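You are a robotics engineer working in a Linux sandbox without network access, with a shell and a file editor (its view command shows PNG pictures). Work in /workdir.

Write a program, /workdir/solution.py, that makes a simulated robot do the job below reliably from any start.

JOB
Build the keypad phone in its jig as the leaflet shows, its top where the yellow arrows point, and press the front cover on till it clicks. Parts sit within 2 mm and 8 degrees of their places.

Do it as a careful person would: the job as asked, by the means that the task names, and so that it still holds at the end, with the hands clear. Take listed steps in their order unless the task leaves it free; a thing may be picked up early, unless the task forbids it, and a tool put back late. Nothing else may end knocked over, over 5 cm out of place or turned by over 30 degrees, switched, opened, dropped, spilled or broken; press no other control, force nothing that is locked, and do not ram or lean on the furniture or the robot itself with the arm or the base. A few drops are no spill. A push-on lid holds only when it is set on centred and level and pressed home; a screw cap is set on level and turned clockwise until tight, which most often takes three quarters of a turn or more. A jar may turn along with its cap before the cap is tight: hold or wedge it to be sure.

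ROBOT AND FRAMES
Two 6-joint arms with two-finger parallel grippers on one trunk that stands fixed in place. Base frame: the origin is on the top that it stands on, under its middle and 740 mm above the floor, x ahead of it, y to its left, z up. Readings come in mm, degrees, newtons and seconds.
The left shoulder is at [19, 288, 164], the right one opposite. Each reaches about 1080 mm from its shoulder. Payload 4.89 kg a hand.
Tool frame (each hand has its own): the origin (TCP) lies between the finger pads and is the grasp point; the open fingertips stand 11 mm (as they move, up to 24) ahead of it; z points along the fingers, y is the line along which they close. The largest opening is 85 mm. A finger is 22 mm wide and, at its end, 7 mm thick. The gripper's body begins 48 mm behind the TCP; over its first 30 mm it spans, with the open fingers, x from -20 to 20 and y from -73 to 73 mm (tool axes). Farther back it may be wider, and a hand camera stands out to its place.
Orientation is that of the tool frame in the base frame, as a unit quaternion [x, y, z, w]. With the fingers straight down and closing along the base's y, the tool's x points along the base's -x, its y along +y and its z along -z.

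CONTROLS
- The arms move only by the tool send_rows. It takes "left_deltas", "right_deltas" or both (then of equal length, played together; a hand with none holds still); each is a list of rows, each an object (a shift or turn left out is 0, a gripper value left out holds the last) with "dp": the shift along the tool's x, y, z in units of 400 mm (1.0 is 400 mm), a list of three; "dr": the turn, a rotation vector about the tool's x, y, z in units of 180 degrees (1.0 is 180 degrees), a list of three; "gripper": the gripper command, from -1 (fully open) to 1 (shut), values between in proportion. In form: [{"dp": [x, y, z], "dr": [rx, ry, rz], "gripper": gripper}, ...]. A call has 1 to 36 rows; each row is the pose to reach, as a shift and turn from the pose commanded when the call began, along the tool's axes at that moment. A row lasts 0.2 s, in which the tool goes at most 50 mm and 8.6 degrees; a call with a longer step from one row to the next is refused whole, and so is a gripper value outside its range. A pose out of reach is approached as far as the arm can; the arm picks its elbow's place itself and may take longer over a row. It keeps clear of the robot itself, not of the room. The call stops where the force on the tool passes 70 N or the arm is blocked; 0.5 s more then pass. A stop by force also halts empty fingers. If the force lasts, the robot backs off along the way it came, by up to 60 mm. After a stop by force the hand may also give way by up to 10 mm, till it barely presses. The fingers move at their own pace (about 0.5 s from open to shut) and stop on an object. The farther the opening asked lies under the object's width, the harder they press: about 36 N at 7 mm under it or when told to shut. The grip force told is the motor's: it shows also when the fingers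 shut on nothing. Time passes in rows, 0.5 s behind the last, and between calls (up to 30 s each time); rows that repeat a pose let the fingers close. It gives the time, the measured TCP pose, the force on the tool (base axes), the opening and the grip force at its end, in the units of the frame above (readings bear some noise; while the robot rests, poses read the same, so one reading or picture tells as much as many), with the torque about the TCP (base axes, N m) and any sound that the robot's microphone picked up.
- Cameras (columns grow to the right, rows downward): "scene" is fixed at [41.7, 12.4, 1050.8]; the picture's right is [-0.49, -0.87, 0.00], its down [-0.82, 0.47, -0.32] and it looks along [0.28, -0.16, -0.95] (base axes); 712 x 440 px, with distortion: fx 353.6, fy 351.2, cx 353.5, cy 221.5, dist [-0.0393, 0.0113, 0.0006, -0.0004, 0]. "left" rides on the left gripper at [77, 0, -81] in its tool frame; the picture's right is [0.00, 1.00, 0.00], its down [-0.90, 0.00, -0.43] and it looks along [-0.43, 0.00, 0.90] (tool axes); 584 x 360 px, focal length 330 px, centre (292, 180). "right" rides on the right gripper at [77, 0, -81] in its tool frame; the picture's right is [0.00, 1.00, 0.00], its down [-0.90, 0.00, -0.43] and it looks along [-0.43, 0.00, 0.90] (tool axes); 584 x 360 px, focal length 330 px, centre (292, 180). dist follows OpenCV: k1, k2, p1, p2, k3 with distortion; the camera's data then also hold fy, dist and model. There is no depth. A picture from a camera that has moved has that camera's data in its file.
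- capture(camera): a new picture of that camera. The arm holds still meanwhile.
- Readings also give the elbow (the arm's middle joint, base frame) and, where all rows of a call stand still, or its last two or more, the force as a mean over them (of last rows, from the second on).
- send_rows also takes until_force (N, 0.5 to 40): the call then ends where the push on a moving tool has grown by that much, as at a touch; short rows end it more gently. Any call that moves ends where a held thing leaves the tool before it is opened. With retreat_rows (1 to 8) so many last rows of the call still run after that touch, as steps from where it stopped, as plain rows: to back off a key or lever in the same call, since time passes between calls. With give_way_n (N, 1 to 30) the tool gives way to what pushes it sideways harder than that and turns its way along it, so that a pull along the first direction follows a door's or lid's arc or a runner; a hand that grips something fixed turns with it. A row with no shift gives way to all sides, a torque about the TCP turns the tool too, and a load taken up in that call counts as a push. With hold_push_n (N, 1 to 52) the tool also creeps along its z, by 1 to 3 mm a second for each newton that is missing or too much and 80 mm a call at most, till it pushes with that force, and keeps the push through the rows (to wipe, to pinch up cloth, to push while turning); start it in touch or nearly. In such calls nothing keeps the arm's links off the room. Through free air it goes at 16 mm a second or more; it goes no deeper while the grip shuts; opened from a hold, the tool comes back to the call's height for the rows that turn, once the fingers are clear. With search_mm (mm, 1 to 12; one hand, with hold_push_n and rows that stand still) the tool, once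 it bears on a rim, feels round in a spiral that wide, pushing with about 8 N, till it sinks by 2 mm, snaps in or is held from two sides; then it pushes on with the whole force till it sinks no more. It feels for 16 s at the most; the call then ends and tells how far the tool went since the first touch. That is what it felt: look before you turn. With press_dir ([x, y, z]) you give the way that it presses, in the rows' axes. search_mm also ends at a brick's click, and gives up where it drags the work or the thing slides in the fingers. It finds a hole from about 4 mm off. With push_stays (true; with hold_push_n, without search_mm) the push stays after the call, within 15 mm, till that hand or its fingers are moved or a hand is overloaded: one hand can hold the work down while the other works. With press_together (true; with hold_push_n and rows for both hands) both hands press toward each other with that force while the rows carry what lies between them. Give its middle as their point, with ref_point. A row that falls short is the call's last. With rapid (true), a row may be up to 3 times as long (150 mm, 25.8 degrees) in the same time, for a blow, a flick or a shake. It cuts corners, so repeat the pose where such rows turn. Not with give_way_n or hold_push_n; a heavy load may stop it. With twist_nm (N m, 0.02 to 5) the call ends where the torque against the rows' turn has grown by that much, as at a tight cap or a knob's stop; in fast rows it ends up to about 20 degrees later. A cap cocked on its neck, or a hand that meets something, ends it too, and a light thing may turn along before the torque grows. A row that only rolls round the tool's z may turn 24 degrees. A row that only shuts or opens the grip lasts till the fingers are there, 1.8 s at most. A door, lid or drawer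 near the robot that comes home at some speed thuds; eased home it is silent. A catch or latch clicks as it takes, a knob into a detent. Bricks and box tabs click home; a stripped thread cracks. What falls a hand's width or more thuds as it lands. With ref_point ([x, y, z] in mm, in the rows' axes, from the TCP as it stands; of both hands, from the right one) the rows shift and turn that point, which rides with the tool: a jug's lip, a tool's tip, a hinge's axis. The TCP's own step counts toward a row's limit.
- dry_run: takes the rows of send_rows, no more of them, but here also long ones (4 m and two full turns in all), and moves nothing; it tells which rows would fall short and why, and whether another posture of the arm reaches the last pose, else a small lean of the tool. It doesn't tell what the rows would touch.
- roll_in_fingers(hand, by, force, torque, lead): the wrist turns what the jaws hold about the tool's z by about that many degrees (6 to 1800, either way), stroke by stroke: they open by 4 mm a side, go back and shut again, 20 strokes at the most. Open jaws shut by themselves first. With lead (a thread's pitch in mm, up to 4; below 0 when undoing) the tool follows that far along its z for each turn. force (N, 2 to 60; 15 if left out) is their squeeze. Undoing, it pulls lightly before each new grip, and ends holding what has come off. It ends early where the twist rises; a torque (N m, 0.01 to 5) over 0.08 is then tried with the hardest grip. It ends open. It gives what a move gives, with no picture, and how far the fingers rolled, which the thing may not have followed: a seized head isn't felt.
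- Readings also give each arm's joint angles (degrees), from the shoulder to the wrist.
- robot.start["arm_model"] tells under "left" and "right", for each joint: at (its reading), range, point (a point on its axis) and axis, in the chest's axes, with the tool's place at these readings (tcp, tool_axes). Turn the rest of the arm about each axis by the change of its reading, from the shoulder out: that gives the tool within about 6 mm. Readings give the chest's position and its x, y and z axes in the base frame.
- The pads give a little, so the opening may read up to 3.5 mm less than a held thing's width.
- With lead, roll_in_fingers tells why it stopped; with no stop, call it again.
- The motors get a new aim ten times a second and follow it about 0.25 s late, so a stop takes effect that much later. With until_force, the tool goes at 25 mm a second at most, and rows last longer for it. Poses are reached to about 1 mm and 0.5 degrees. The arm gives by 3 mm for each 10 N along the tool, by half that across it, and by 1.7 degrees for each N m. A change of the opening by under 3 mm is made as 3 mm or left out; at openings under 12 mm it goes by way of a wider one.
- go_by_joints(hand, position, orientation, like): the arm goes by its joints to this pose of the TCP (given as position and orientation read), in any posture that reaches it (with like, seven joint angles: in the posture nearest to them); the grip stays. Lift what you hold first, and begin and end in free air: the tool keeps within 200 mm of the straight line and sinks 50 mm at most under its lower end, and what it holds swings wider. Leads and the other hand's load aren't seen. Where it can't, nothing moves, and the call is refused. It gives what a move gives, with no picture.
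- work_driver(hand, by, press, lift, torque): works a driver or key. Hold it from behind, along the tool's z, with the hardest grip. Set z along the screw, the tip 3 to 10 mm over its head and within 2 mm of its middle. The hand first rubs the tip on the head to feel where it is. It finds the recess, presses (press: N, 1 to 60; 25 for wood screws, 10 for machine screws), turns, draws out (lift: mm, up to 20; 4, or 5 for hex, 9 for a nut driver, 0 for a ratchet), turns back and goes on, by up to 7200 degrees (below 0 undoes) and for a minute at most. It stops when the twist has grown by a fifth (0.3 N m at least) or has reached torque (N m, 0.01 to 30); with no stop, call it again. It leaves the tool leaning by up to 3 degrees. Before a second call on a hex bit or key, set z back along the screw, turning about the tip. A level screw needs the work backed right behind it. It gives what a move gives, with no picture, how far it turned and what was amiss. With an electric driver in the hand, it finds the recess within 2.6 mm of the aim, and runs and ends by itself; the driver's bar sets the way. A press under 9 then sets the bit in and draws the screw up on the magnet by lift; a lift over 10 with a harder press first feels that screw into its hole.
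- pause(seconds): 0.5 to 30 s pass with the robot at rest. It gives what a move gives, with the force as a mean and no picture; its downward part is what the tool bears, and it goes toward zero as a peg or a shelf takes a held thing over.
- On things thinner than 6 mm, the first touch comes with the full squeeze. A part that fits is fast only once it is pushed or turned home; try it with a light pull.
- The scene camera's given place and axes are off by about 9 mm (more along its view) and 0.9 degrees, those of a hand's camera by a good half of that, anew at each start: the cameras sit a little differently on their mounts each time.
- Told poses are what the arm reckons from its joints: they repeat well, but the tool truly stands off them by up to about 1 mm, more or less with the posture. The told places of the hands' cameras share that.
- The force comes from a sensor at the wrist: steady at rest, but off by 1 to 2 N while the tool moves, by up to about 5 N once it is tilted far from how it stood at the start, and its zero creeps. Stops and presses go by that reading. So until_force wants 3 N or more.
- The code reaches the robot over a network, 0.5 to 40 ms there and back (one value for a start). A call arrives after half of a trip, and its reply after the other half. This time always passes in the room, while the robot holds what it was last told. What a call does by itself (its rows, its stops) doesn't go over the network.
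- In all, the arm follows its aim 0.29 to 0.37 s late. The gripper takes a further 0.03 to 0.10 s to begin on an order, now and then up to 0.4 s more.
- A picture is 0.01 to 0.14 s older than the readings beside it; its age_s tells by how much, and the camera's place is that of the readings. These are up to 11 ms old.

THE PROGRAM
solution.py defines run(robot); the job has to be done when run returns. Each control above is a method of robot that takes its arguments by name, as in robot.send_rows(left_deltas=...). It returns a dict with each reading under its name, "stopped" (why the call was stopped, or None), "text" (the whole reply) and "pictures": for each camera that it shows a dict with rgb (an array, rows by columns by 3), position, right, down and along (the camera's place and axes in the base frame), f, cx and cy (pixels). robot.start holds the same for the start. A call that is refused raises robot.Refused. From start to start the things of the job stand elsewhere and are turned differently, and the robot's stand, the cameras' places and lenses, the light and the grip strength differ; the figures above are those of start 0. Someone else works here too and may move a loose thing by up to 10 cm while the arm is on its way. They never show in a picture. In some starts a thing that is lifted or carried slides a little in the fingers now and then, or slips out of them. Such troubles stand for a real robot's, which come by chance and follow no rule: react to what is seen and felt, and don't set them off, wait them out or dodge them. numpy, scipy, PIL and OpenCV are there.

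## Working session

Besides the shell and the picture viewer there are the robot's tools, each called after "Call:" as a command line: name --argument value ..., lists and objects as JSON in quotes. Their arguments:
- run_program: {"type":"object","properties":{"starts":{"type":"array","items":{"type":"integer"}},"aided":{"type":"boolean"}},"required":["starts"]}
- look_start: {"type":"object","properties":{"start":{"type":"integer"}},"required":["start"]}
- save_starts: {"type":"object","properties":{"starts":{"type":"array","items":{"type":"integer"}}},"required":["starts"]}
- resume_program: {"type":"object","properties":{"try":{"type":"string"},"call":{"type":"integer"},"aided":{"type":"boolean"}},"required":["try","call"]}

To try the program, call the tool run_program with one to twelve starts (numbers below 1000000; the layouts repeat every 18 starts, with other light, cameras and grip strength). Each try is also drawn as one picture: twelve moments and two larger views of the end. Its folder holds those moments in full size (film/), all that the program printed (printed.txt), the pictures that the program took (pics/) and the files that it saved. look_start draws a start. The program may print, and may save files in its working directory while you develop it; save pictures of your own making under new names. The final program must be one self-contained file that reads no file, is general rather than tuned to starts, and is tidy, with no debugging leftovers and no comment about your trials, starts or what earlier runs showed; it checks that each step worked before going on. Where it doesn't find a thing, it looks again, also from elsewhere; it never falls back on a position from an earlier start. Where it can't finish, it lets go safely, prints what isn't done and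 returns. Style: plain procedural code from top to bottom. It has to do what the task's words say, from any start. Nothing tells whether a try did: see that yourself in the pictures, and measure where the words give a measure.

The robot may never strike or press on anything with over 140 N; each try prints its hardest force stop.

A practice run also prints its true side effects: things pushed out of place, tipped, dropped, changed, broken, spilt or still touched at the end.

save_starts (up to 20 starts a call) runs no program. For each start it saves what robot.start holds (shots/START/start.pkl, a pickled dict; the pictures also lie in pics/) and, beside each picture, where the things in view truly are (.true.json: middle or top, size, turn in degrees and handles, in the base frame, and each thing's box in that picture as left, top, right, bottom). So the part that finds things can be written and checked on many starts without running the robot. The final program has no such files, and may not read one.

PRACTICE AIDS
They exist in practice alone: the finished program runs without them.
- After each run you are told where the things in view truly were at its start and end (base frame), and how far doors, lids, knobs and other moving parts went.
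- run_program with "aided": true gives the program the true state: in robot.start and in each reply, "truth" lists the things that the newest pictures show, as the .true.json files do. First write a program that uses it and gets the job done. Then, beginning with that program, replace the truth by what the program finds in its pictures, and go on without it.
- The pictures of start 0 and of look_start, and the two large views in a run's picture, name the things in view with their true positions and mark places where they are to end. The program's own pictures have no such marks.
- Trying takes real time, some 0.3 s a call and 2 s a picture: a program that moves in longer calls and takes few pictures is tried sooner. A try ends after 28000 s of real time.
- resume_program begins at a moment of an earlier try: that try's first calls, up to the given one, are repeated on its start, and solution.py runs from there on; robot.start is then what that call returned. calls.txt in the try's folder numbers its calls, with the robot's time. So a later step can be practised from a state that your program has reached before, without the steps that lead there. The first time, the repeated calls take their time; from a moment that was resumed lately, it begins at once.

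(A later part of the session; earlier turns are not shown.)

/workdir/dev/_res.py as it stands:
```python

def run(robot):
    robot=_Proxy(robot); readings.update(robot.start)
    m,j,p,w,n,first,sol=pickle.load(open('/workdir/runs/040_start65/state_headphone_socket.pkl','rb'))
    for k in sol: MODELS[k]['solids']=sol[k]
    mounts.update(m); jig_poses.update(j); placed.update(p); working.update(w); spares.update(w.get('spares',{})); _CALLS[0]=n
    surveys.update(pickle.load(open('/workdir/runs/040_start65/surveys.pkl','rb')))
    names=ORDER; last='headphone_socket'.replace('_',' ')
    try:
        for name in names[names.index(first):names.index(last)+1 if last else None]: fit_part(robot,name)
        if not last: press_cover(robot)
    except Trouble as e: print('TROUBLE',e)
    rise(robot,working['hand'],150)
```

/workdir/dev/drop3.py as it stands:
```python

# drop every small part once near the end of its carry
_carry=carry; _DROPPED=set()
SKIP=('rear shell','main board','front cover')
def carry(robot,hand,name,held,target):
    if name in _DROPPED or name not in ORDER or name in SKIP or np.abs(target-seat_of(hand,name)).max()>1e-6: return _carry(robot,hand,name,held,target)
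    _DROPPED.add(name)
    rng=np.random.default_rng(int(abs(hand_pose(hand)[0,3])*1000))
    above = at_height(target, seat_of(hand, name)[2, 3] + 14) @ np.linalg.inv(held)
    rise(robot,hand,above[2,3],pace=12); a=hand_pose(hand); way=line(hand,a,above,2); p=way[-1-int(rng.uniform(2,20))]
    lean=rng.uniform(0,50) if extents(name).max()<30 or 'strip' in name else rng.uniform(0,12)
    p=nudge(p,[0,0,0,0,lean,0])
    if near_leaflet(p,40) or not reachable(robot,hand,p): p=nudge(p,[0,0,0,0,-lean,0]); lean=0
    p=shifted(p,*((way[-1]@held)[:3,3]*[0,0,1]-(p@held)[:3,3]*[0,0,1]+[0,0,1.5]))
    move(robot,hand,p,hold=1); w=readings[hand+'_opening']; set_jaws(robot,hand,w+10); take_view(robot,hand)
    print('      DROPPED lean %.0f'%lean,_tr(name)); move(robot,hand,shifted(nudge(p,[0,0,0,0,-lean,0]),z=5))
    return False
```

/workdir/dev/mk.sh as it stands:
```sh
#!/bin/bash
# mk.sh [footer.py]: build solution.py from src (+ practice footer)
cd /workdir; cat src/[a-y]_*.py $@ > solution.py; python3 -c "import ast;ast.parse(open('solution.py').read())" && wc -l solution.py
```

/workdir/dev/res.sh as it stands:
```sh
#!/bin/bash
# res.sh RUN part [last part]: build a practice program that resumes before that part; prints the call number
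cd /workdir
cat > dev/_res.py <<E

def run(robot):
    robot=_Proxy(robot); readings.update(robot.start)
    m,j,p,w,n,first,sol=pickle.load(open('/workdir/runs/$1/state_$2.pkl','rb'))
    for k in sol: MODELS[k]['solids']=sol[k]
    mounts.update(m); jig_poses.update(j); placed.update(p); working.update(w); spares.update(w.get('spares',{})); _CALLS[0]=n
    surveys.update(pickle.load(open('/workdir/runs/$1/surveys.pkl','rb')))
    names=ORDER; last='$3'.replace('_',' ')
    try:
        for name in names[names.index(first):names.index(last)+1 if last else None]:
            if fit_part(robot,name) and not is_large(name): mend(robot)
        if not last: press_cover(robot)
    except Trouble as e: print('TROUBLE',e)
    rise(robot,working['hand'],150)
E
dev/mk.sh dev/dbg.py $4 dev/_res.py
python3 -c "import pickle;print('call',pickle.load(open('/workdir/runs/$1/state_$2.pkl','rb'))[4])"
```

Call:
run_program --starts '[70,55,63]' --aided true

```text
start 70: the program crashed; ended at 126 s after 111 calls; force stops 0; side effects: none; picture: runs/045_start70/film.png
truly, at the start (base frame, mm): rear shell middle [266.0, 57.0, 19.0], turned -91.0 degrees; flat battery middle [239.0, 228.0, 16.0], turned -91.0 degrees; round loudspeaker middle [304.0, 252.0, 16.0], turned -91.0 degrees; square camera middle [303.0, 207.0, 16.0], turned -91.0 degrees; torch lamp middle [361.0, 101.0, 16.0], turned -91.0 degrees; headphone socket middle [362.0, 151.0, 16.0], turned -91.0 degrees; charging socket middle [363.0, 201.0, 16.0], turned -91.0 degrees; vibration motor middle [364.0, 251.0, 16.0], turned -91.0 degrees; main board middle [267.0, 137.0, 14.0], turned -91.0 degrees; display middle [198.0, -315.0, 15.0], turned -98.0 degrees; call key strip middle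 [189.0, -376.0, 16.0], turned -98.0 degrees; number keypad middle [272.0, -326.0, 16.0], turned -98.0 degrees; front cover middle [245.0, -241.0, 10.0], turned -98.0 degrees; leaflet middle [581.0, 8.0, 133.0], turned -80.0 degrees; parts board middle [255.0, -305.0, 7.0], turned -98.0 degrees; parts board middle [292.0, 147.0, 7.0], turned -91.0 degrees
truly, at the end (base frame, mm): flat battery middle [239.0, 228.0, 16.0], turned -91.0 degrees; round loudspeaker middle [304.0, 252.0, 16.0], turned -91.0 degrees; square camera middle [303.0, 207.0, 16.0], turned -91.0 degrees; headphone socket middle [362.0, 151.0, 16.0], turned -91.0 degrees; charging socket middle [363.0, 201.0, 16.0], turned -91.0 degrees; vibration motor middle [364.0, 251.0, 16.0], turned -91.0 degrees; main board middle [267.0, 137.0, 14.0], turned -91.0 degrees; earpiece middle [263.0, -387.0, 15.0], turned -98.0 degrees; call key strip middle [189.0, -376.0, 16.0], turned -98.0 degrees; number keypad middle [272.0, -326.0, 16.0], turned -98.0 degrees; parts board middle [292.0, 147.0, 7.0], turned -91.0 degrees
Traceback (most recent call last):
  File "solution.py", line 1567, in run
    def run(robot): _run(_Proxy(robot))
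                    ~~~~^^^^^^^^^^^^^^^
  File "solution.py", line 1470, in run
    if fit_part(robot, name) and not is_large(name):
       ~~~~~~~~^^^^^^^^^^^^^
  File "solution.py", line 1561, in fit_part
    pickle.dump((mounts,jig_poses,placed,{**working,'spares':spares},_CALLS[0],name,{k:m['solids'] for k,m in MODELS.items()}),open('state_'+name.replace(' ','_')+'.pkl','wb'))
                                                                                       ~^^^^^^^^^^
KeyError: 'solids'

start 55: the program crashed; ended at 132 s after 112 calls; force stops 0; side effects: none; picture: runs/045_start55/film.png
truly, at the start (base frame, mm): rear shell middle [261.0, 66.0, 19.0], turned -60.0 degrees; flat battery middle [151.0, 199.0, 16.0], turned -60.0 degrees; round loudspeaker middle [195.0, 253.0, 16.0], turned -60.0 degrees; square camera middle [217.0, 214.0, 16.0], turned -61.0 degrees; torch lamp middle [321.0, 153.0, 16.0], turned -60.0 degrees; headphone socket middle [297.0, 196.0, 16.0], turned -60.0 degrees; vibration motor middle [247.0, 283.0, 16.0], turned -61.0 degrees; main board middle [222.0, 136.0, 14.0], turned -60.0 degrees; display middle [238.0, -260.0, 15.0], turned -99.0 degrees; call key strip middle [228.0, -321.0, 16.0], turned -99.0 degrees; number keypad middle [312.0, -272.0, 16.0], turned -99.0 degrees; front cover middle [286.0, -187.0, 10.0], turned -99.0 degrees; leaflet middle [548.0, 18.0, 133.0], turned -91.0 degrees; parts board middle [295.0, -251.0, 7.0], turned -99.0 degrees; parts board middle [238.0, 158.0, 7.0], turned -61.0 degrees
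truly, at the end (base frame, mm): rear shell middle [261.0, 66.0, 19.0], turned -60.0 degrees; flat battery middle [151.0, 199.0, 16.0], turned -60.0 degrees; round loudspeaker middle [195.0, 253.0, 16.0], turned -60.0 degrees; square camera middle [217.0, 214.0, 16.0], turned -61.0 degrees; torch lamp middle [321.0, 153.0, 16.0], turned -60.0 degrees; headphone socket middle [297.0, 196.0, 16.0], turned -60.0 degrees; charging socket middle [272.0, 239.0, 16.0], turned -60.0 degrees; vibration motor middle [247.0, 283.0, 16.0], turned -61.0 degrees; main board middle [222.0, 136.0, 14.0], turned -60.0 degrees; display middle [238.0, -260.0, 15.0], turned -99.0 degrees; earpiece middle [302.0, -333.0, 15.0], turned -99.0 degrees; call key strip middle [228.0, -321.0, 16.0], turned -99.0 degrees; number keypad middle [312.0, -272.0, 16.0], turned -99.0 degrees; front cover middle [286.0, -187.0, 10.0], turned -99.0 degrees; parts board middle [238.0, 158.0, 7.0], turned -61.0 degrees; leaflet middle [548.0, 18.0, 133.0], turned -91.0 degrees
Traceback (most recent call last):
  File "solution.py", line 1567, in run
    def run(robot): _run(_Proxy(robot))
                    ~~~~^^^^^^^^^^^^^^^
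  File "solution.py", line 1470, in run
    if fit_part(robot, name) and not is_large(name):
       ~~~~~~~~^^^^^^^^^^^^^
  File "solution.py", line 1561, in fit_part
    pickle.dump((mounts,jig_poses,placed,{**working,'spares':spares},_CALLS[0],name,{k:m['solids'] for k,m in MODELS.items()}),open('state_'+name.replace(' ','_')+'.pkl','wb'))
                                                                                       ~^^^^^^^^^^
KeyError: 'solids'

start 63: the program crashed; ended at 127 s after 111 calls; force stops 0; side effects: none; picture: runs/045_start63/film.png
truly, at the start (base frame, mm): rear shell middle [95.0, 121.0, 19.0], turned -87.0 degrees; flat battery middle [56.0, 290.0, 16.0], turned -87.0 degrees; torch lamp middle [187.0, 171.0, 16.0], turned -87.0 degrees; headphone socket middle [185.0, 221.0, 16.0], turned -87.0 degrees; charging socket middle [182.0, 271.0, 16.0], turned -87.0 degrees; main board middle [91.0, 201.0, 14.0], turned -87.0 degrees; display middle [141.0, -218.0, 15.0], turned -87.0 degrees; call key strip middle [145.0, -279.0, 16.0], turned -87.0 degrees; number keypad middle [216.0, -213.0, 16.0], turned -87.0 degrees; front cover middle [171.0, -136.0, 10.0], turned -87.0 degrees; leaflet middle [479.0, 104.0, 133.0], turned -84.0 degrees; parts board middle [195.0, -196.0, 7.0], turned -87.0 degrees
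truly, at the end (base frame, mm): rear shell middle [95.0, 121.0, 19.0], turned -87.0 degrees; flat battery middle [56.0, 290.0, 16.0], turned -87.0 degrees; round loudspeaker middle [120.0, 318.0, 16.0], turned -87.0 degrees; square camera middle [122.0, 273.0, 16.0], turned -87.0 degrees; torch lamp middle [187.0, 171.0, 16.0], turned -87.0 degrees; headphone socket middle [185.0, 221.0, 16.0], turned -87.0 degrees; charging socket middle [182.0, 271.0, 16.0], turned -87.0 degrees; vibration motor middle [180.0, 321.0, 16.0], turned -87.0 degrees; main board middle [91.0, 201.0, 14.0], turned -87.0 degrees; earpiece middle [220.0, -275.0, 15.0], turned -87.0 degrees; call key strip middle [145.0, -279.0, 16.0], turned -87.0 degrees; parts board middle [115.0, 213.0, 7.0], turned -87.0 degrees; leaflet middle [479.0, 104.0, 133.0], turned -84.0 degrees
Traceback (most recent call last):
  File "solution.py", line 1567, in run
    def run(robot): _run(_Proxy(robot))
                    ~~~~^^^^^^^^^^^^^^^
  File "solution.py", line 1470, in run
    if fit_part(robot, name) and not is_large(name):
       ~~~~~~~~^^^^^^^^^^^^^
  File "solution.py", line 1561, in fit_part
    pickle.dump((mounts,jig_poses,placed,{**working,'spares':spares},_CALLS[0],name,{k:m['solids'] for k,m in MODELS.items()}),open('state_'+name.replace(' ','_')+'.pkl','wb'))
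                                                                                       ~^^^^^^^^^^
KeyError: 'solids'
```

```bash
cd /workdir && sed -i "s/for k,m in MODELS.items()}/for k,m in MODELS.items() if k in ORDER}/" dev/dbg.py && sed -i 's/for k in sol: MODELS/for k in ORDER: MODELS/' dev/res.sh && dev/mk.sh dev/dbg.py dev/drop3.py
```

```text
1584 solution.py
```

Call:
run_program --starts '[70,55,63]' --aided true

```text
start 70: the program ran to its end; ended at 3010 s after 2576 calls; force stops 0; side effects: none; picture: runs/046_start70/film.png
truly, at the start (base frame, mm): rear shell middle [266.0, 57.0, 19.0], turned -91.0 degrees; flat battery middle [239.0, 228.0, 16.0], turned -91.0 degrees; round loudspeaker middle [304.0, 252.0, 16.0], turned -91.0 degrees; square camera middle [303.0, 207.0, 16.0], turned -91.0 degrees; torch lamp middle [361.0, 101.0, 16.0], turned -91.0 degrees; headphone socket middle [362.0, 151.0, 16.0], turned -91.0 degrees; charging socket middle [363.0, 201.0, 16.0], turned -91.0 degrees; vibration motor middle [364.0, 251.0, 16.0], turned -91.0 degrees; main board middle [267.0, 137.0, 14.0], turned -91.0 degrees; display middle [198.0, -315.0, 15.0], turned -98.0 degrees; call key strip middle [189.0, -376.0, 16.0], turned -98.0 degrees; number keypad middle [272.0, -326.0, 16.0], turned -98.0 degrees; front cover middle [245.0, -241.0, 10.0], turned -98.0 degrees; leaflet middle [581.0, 8.0, 133.0], turned -80.0 degrees; parts board middle [255.0, -305.0, 7.0], turned -98.0 degrees; parts board middle [292.0, 147.0, 7.0], turned -91.0 degrees
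truly, at the end (base frame, mm): rear shell middle [322.0, -100.0, 28.0], turned -90.0 degrees; main board middle [322.0, -100.0, 31.0], turned -90.0 degrees; display middle [345.0, -100.0, 32.0], turned -90.0 degrees; earpiece middle [373.0, -116.0, 34.0], turned -94.0 degrees; number keypad middle [272.0, -326.0, 16.0], turned -98.0 degrees; front cover middle [245.0, -241.0, 10.0], turned -98.0 degrees; leaflet middle [581.0, 8.0, 133.0], turned -80.0 degrees; parts board middle [292.0, 147.0, 7.0], turned -91.0 degrees; parts board middle [255.0, -305.0, 7.0], turned -98.0 degrees
Not finished: the earpiece was not found. Still to be fitted: ['earpiece', 'call key strip', 'keypad', 'front cover']

start 55: the program ran to its end; ended at 2475 s after 2077 calls; force stops 0; side effects: none; picture: runs/046_start55/film.png
truly, at the start (base frame, mm): rear shell middle [261.0, 66.0, 19.0], turned -60.0 degrees; flat battery middle [151.0, 199.0, 16.0], turned -60.0 degrees; round loudspeaker middle [195.0, 253.0, 16.0], turned -60.0 degrees; square camera middle [217.0, 214.0, 16.0], turned -61.0 degrees; torch lamp middle [321.0, 153.0, 16.0], turned -60.0 degrees; headphone socket middle [297.0, 196.0, 16.0], turned -60.0 degrees; vibration motor middle [247.0, 283.0, 16.0], turned -61.0 degrees; main board middle [222.0, 136.0, 14.0], turned -60.0 degrees; display middle [238.0, -260.0, 15.0], turned -99.0 degrees; call key strip middle [228.0, -321.0, 16.0], turned -99.0 degrees; number keypad middle [312.0, -272.0, 16.0], turned -99.0 degrees; front cover middle [286.0, -187.0, 10.0], turned -99.0 degrees; leaflet middle [548.0, 18.0, 133.0], turned -91.0 degrees; parts board middle [295.0, -251.0, 7.0], turned -99.0 degrees; parts board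 middle [238.0, 158.0, 7.0], turned -61.0 degrees
truly, at the end (base frame, mm): rear shell middle [322.0, -51.0, 28.0], turned -90.0 degrees; main board middle [323.0, -50.0, 31.0], turned -90.0 degrees; display middle [346.0, -51.0, 32.0], turned -90.0 degrees; call key strip middle [313.0, -51.0, 34.0], turned -90.0 degrees; number keypad middle [284.0, -50.0, 34.0], turned -90.0 degrees; front cover middle [322.0, -51.0, 31.0], turned -90.0 degrees; leaflet middle [548.0, 18.0, 133.0], turned -91.0 degrees; parts board middle [295.0, -251.0, 7.0], turned -99.0 degrees; parts board middle [238.0, 158.0, 7.0], turned -60.0 degrees
The phone is built and its cover has clicked home.

start 63: the program ran to its end; ended at 2641 s after 3017 calls; force stops 0; side effects: none; picture: runs/046_start63/film.png
truly, at the start (base frame, mm): rear shell middle [95.0, 121.0, 19.0], turned -87.0 degrees; flat battery middle [56.0, 290.0, 16.0], turned -87.0 degrees; torch lamp middle [187.0, 171.0, 16.0], turned -87.0 degrees; headphone socket middle [185.0, 221.0, 16.0], turned -87.0 degrees; charging socket middle [182.0, 271.0, 16.0], turned -87.0 degrees; main board middle [91.0, 201.0, 14.0], turned -87.0 degrees; display middle [141.0, -218.0, 15.0], turned -87.0 degrees; call key strip middle [145.0, -279.0, 16.0], turned -87.0 degrees; number keypad middle [216.0, -213.0, 16.0], turned -87.0 degrees; front cover middle [171.0, -136.0, 10.0], turned -87.0 degrees; leaflet middle [479.0, 104.0, 133.0], turned -84.0 degrees; parts board middle [195.0, -196.0, 7.0], turned -87.0 degrees
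truly, at the end (base frame, mm): rear shell middle [222.0, 0.0, 28.0], turned -90.0 degrees; flat battery middle [208.0, 0.0, 26.0], turned -90.0 degrees; round loudspeaker middle [250.0, 10.0, 26.0], turned 117.0 degrees; square camera middle [251.0, -13.0, 26.0], turned 0.0 degrees; torch lamp middle [275.0, 8.0, 26.0], turned -90.0 degrees; headphone socket middle [178.0, 241.0, 8.0], turned 125.0 degrees; charging socket middle [182.0, 271.0, 16.0], turned -87.0 degrees; vibration motor middle [180.0, 321.0, 16.0], turned -87.0 degrees; main board middle [88.0, 215.0, 14.0], turned -104.0 degrees; display middle [141.0, -218.0, 15.0], turned -87.0 degrees; earpiece middle [220.0, -275.0, 15.0], turned -87.0 degrees; call key strip middle [145.0, -279.0, 16.0], turned -87.0 degrees; number keypad middle [216.0, -213.0, 16.0], turned -87.0 degrees; front cover middle [171.0, -136.0, 10.0], turned -87.0 degrees; leaflet middle [479.0, 104.0, 133.0], turned -84.0 degrees; parts board middle [195.0, -196.0, 7.0], turned -87.0 degrees
Not finished: the headphone socket was not found. Still to be fitted: ['headphone socket', 'charging socket', 'motor', 'main board', 'display', 'earpiece', 'call key strip', 'keypad', 'front cover']
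```

```bash
cd /workdir; python3 dev/st.py 'runs/046*' | cut -c1-2000
```

```text
046_start55 OK | battery: G dropt9 G SLID(-3.25,0.73) aside G | loudspeaker: G aside G dropt42 u1 around G aside G | camera: G dropt50 G15) aside G | torch: G dropt164 u1 around survey u1 CHG u3 T0.86b T0.35s T0.36b G15) aside u1 T0.79b TIP G | headphone socket: G dropt13 G15) aside G | charging socket: G dropt18 G aside G | motor: G dropt0 | display: G dropt0 G | earpiece: G dropt10 G aside G | call key strip: G dropt51 u1 around G30) aside G | keypad: G dropt174 u1 around survey CHG u3 T0.64b T0.21s T0.24f G aside u1 T0.59b TIP G | front cover: G c1.45 c1.55 c1.45 c0.35
046_start63 FAIL Not finished: the headphone socket was not found. Still to be fitte | rear shell: G DROP G | battery: G-15) aside G dropt21 u3 around survey G aside G | loudspeaker: STOP G60) STOP STOP STOP STOP NOPICK STOP G60) aside G dropt118 u1 around survey CHG u3 T0.33s Tnone T0.84b G aside u1 T0.92b TIP u1 T0.91b TIP u1 T0.91b TIP u1 T0.17s u1 around survey CHG u3 T0.83b Tnone Tnone G aside u1 T0.92b TIP u1 T0.90b TIP u1 T0.91b TIP G | camera: G dropt163 u1 around survey CHG u3 T0.78b T0.49f T0.30f G15) aside u1 T0.92b TIP G | torch: G dropt41 u1 around G60) aside u2 around survey u1 CHG u3 T0.80s T0.23s T0.37f G aside u1 T0.68s TIP u1 T0.80b TIP G h2.07 h1.87 h1.87 h1.87 h1.47 G DROP NOPICK | headphone socket: u3 survey u2 survey u1 around around u1 around u1 survey u3 survey u1 around around u1 around u1 survey u2 survey u1 around around u1 aroundTraceback (most recent call last):
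  File "/workdir/dev/st.py", line 21, in <module>
    if state!='pick' and n!='front cover' and (v=='None' or abs(float(v))>0.7 or state=='again'): seq+=' h'+v
                                                                ~~~~~^^^
ValueError: could not convert string to float: 'one'
```

```bash
cd /workdir; ls; ls runs | tail -20; wc -l src/*; cat dev/st.py; cat dev/mk.sh
```

```text
dev
pics
runs
shots
solution.py
src
src_v21
src_v23
src_v25
src_v34
src_v37
src_v38
src_v40
src_v43
src_v44
start0
040_start67
040_start68
040_start69
040_start70
040_start71
041_start63
042_start63
043_start65
044_start54
044_start55
044_start60
044_start63
044_start65
044_start70
045_start55
045_start63
045_start70
046_start55
046_start63
046_start70
   54 src/a_head.py
  179 src/b_models.py
  293 src/c_see.py
  104 src/d_move.py
  115 src/e_setup.py
  217 src/f_find.py
  338 src/g_handle.py
  180 src/h_job.py
 1480 total
# statistics over logs: st.py 'runs/022*'
import sys,glob,re,collections,numpy as np
np.set_printoptions(precision=2,suppress=True,linewidth=200)
F=collections.defaultdict(list);P=collections.defaultdict(list);S=collections.defaultdict(list);E=collections.defaultdict(list);Q=collections.defaultdict(list)
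for run in sorted(glob.glob(sys.argv[1])):
    L=open(run+'/log.txt').read(); ev=[]
    for m in re.finditer(r'----------- (.*?)\n(.*?)(?=\[\d+\] -----------|\Z)',L,re.S):
        n,b=m.groups(); seq=''; state='pick'
        for l in b.split('\n'):
            k=re.match(r'\[\d+ v\d+\] (\w+) (.*)',l)
            if 'DROPPED' in l: seq+=' drop'+''.join(re.findall(r' (t\d+) ',l))
            if 'MEND' in l: seq+=' MEND('+l.split()[1]+')'
            if 'left the tool' in l: seq+=' DROP'
            elif 'stopped' in l: seq+=' STOP'
            if 'refine:' in l: Q[n].append(float(l.split()[-1]))
            if not k: continue
            f,r=k.groups()
            if f=='feel_top' and ' on its' not in r:
                v=r[len(n)+1:].split()[0]
                if v!='None' and state in('pick','press'): (P if state=='pick' else F)[n].append(float(v))
                if state!='pick' and n!='front cover' and (v=='None' or abs(float(v))>0.7 or state=='again'): seq+=' h'+v
                if state=='press': state='again'
                if n=='front cover' and state!='pick': seq+=' c'+v
            if f=='pick':
                state='press'
                if r.startswith('None'): seq+=' NOPICK'; state='pick'
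            if f=='has_slid':
                x=re.match(r'(\w+) \((.*?), (.*?)\)',r); S[n].append((float(x[2]),float(x[3])))
                if x[1]=='True': seq+=f' SLID({x[2]},{float(x[3]):.2f})'
            if f=='examine' and '-> None' in r: seq+=' unseen'
            if f=='look_around': seq+=' around'
            if f=='set_down': seq+=' aside'
            if f=='examine_toppled': seq+=' T'+''.join(re.findall(r'-> \((\S+),.* on its (\w)',r)[0]) if 'on its' in r else ' Tnone'
            if f=='changed_places': seq+=' CHG'
            if f=='survey': seq+=' survey'
            if f=='drag': seq+=' DRAG'
            if f=='tip_over': seq+=' TIP'
            if f=='reach_for':
                state='pick'; seq+=' G' if r.split()[1]=='0)' else ' G'+r.split()[1]
            if f=='note_placed': E[n].append([float(x) for x in re.search(r'\[(.*?)\]',r)[1].split()])
        if seq.strip()!='G' and not re.fullmatch(r' G c\S+',seq): ev.append(n+':'+re.sub(r'( unseen)+',lambda m:' u%d'%(len(m[0])//7),seq))
    print(run.split('/')[-1],'OK' if 'The phone is' in L else 'FAIL '+''.join(re.findall('(?:Not fin|TROUBLE).{0,60}',L)),'|',' | '.join(ev))
if len(sys.argv)>2:
    for n in S:
        f=np.array(F[n]); s=np.array(S[n]); e=np.array(E[n] or [[0]*6])
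        print(f'{n:17s} pickz {np.mean(P[n]):+.2f}/{np.std(P[n]):.2f} q{min(Q[n]):.2f} seatz {np.median(f):+.2f} [{f.min():+.1f} {f.max():+.1f}] slide {np.abs(s[:,0]).max():.2f} ncc {s[:,1].min():.2f} err mean {e.mean(0)[[0,1,2,5]]} max {abs(e).max(0)[[0,1,2,5]]}')
#!/bin/bash
# mk.sh [footer.py]: build solution.py from src (+ practice footer)
cd /workdir; cat src/[a-y]_*.py $@ > solution.py; python3 -c "import ast;ast.parse(open('solution.py').read())" && wc -l solution.py
```

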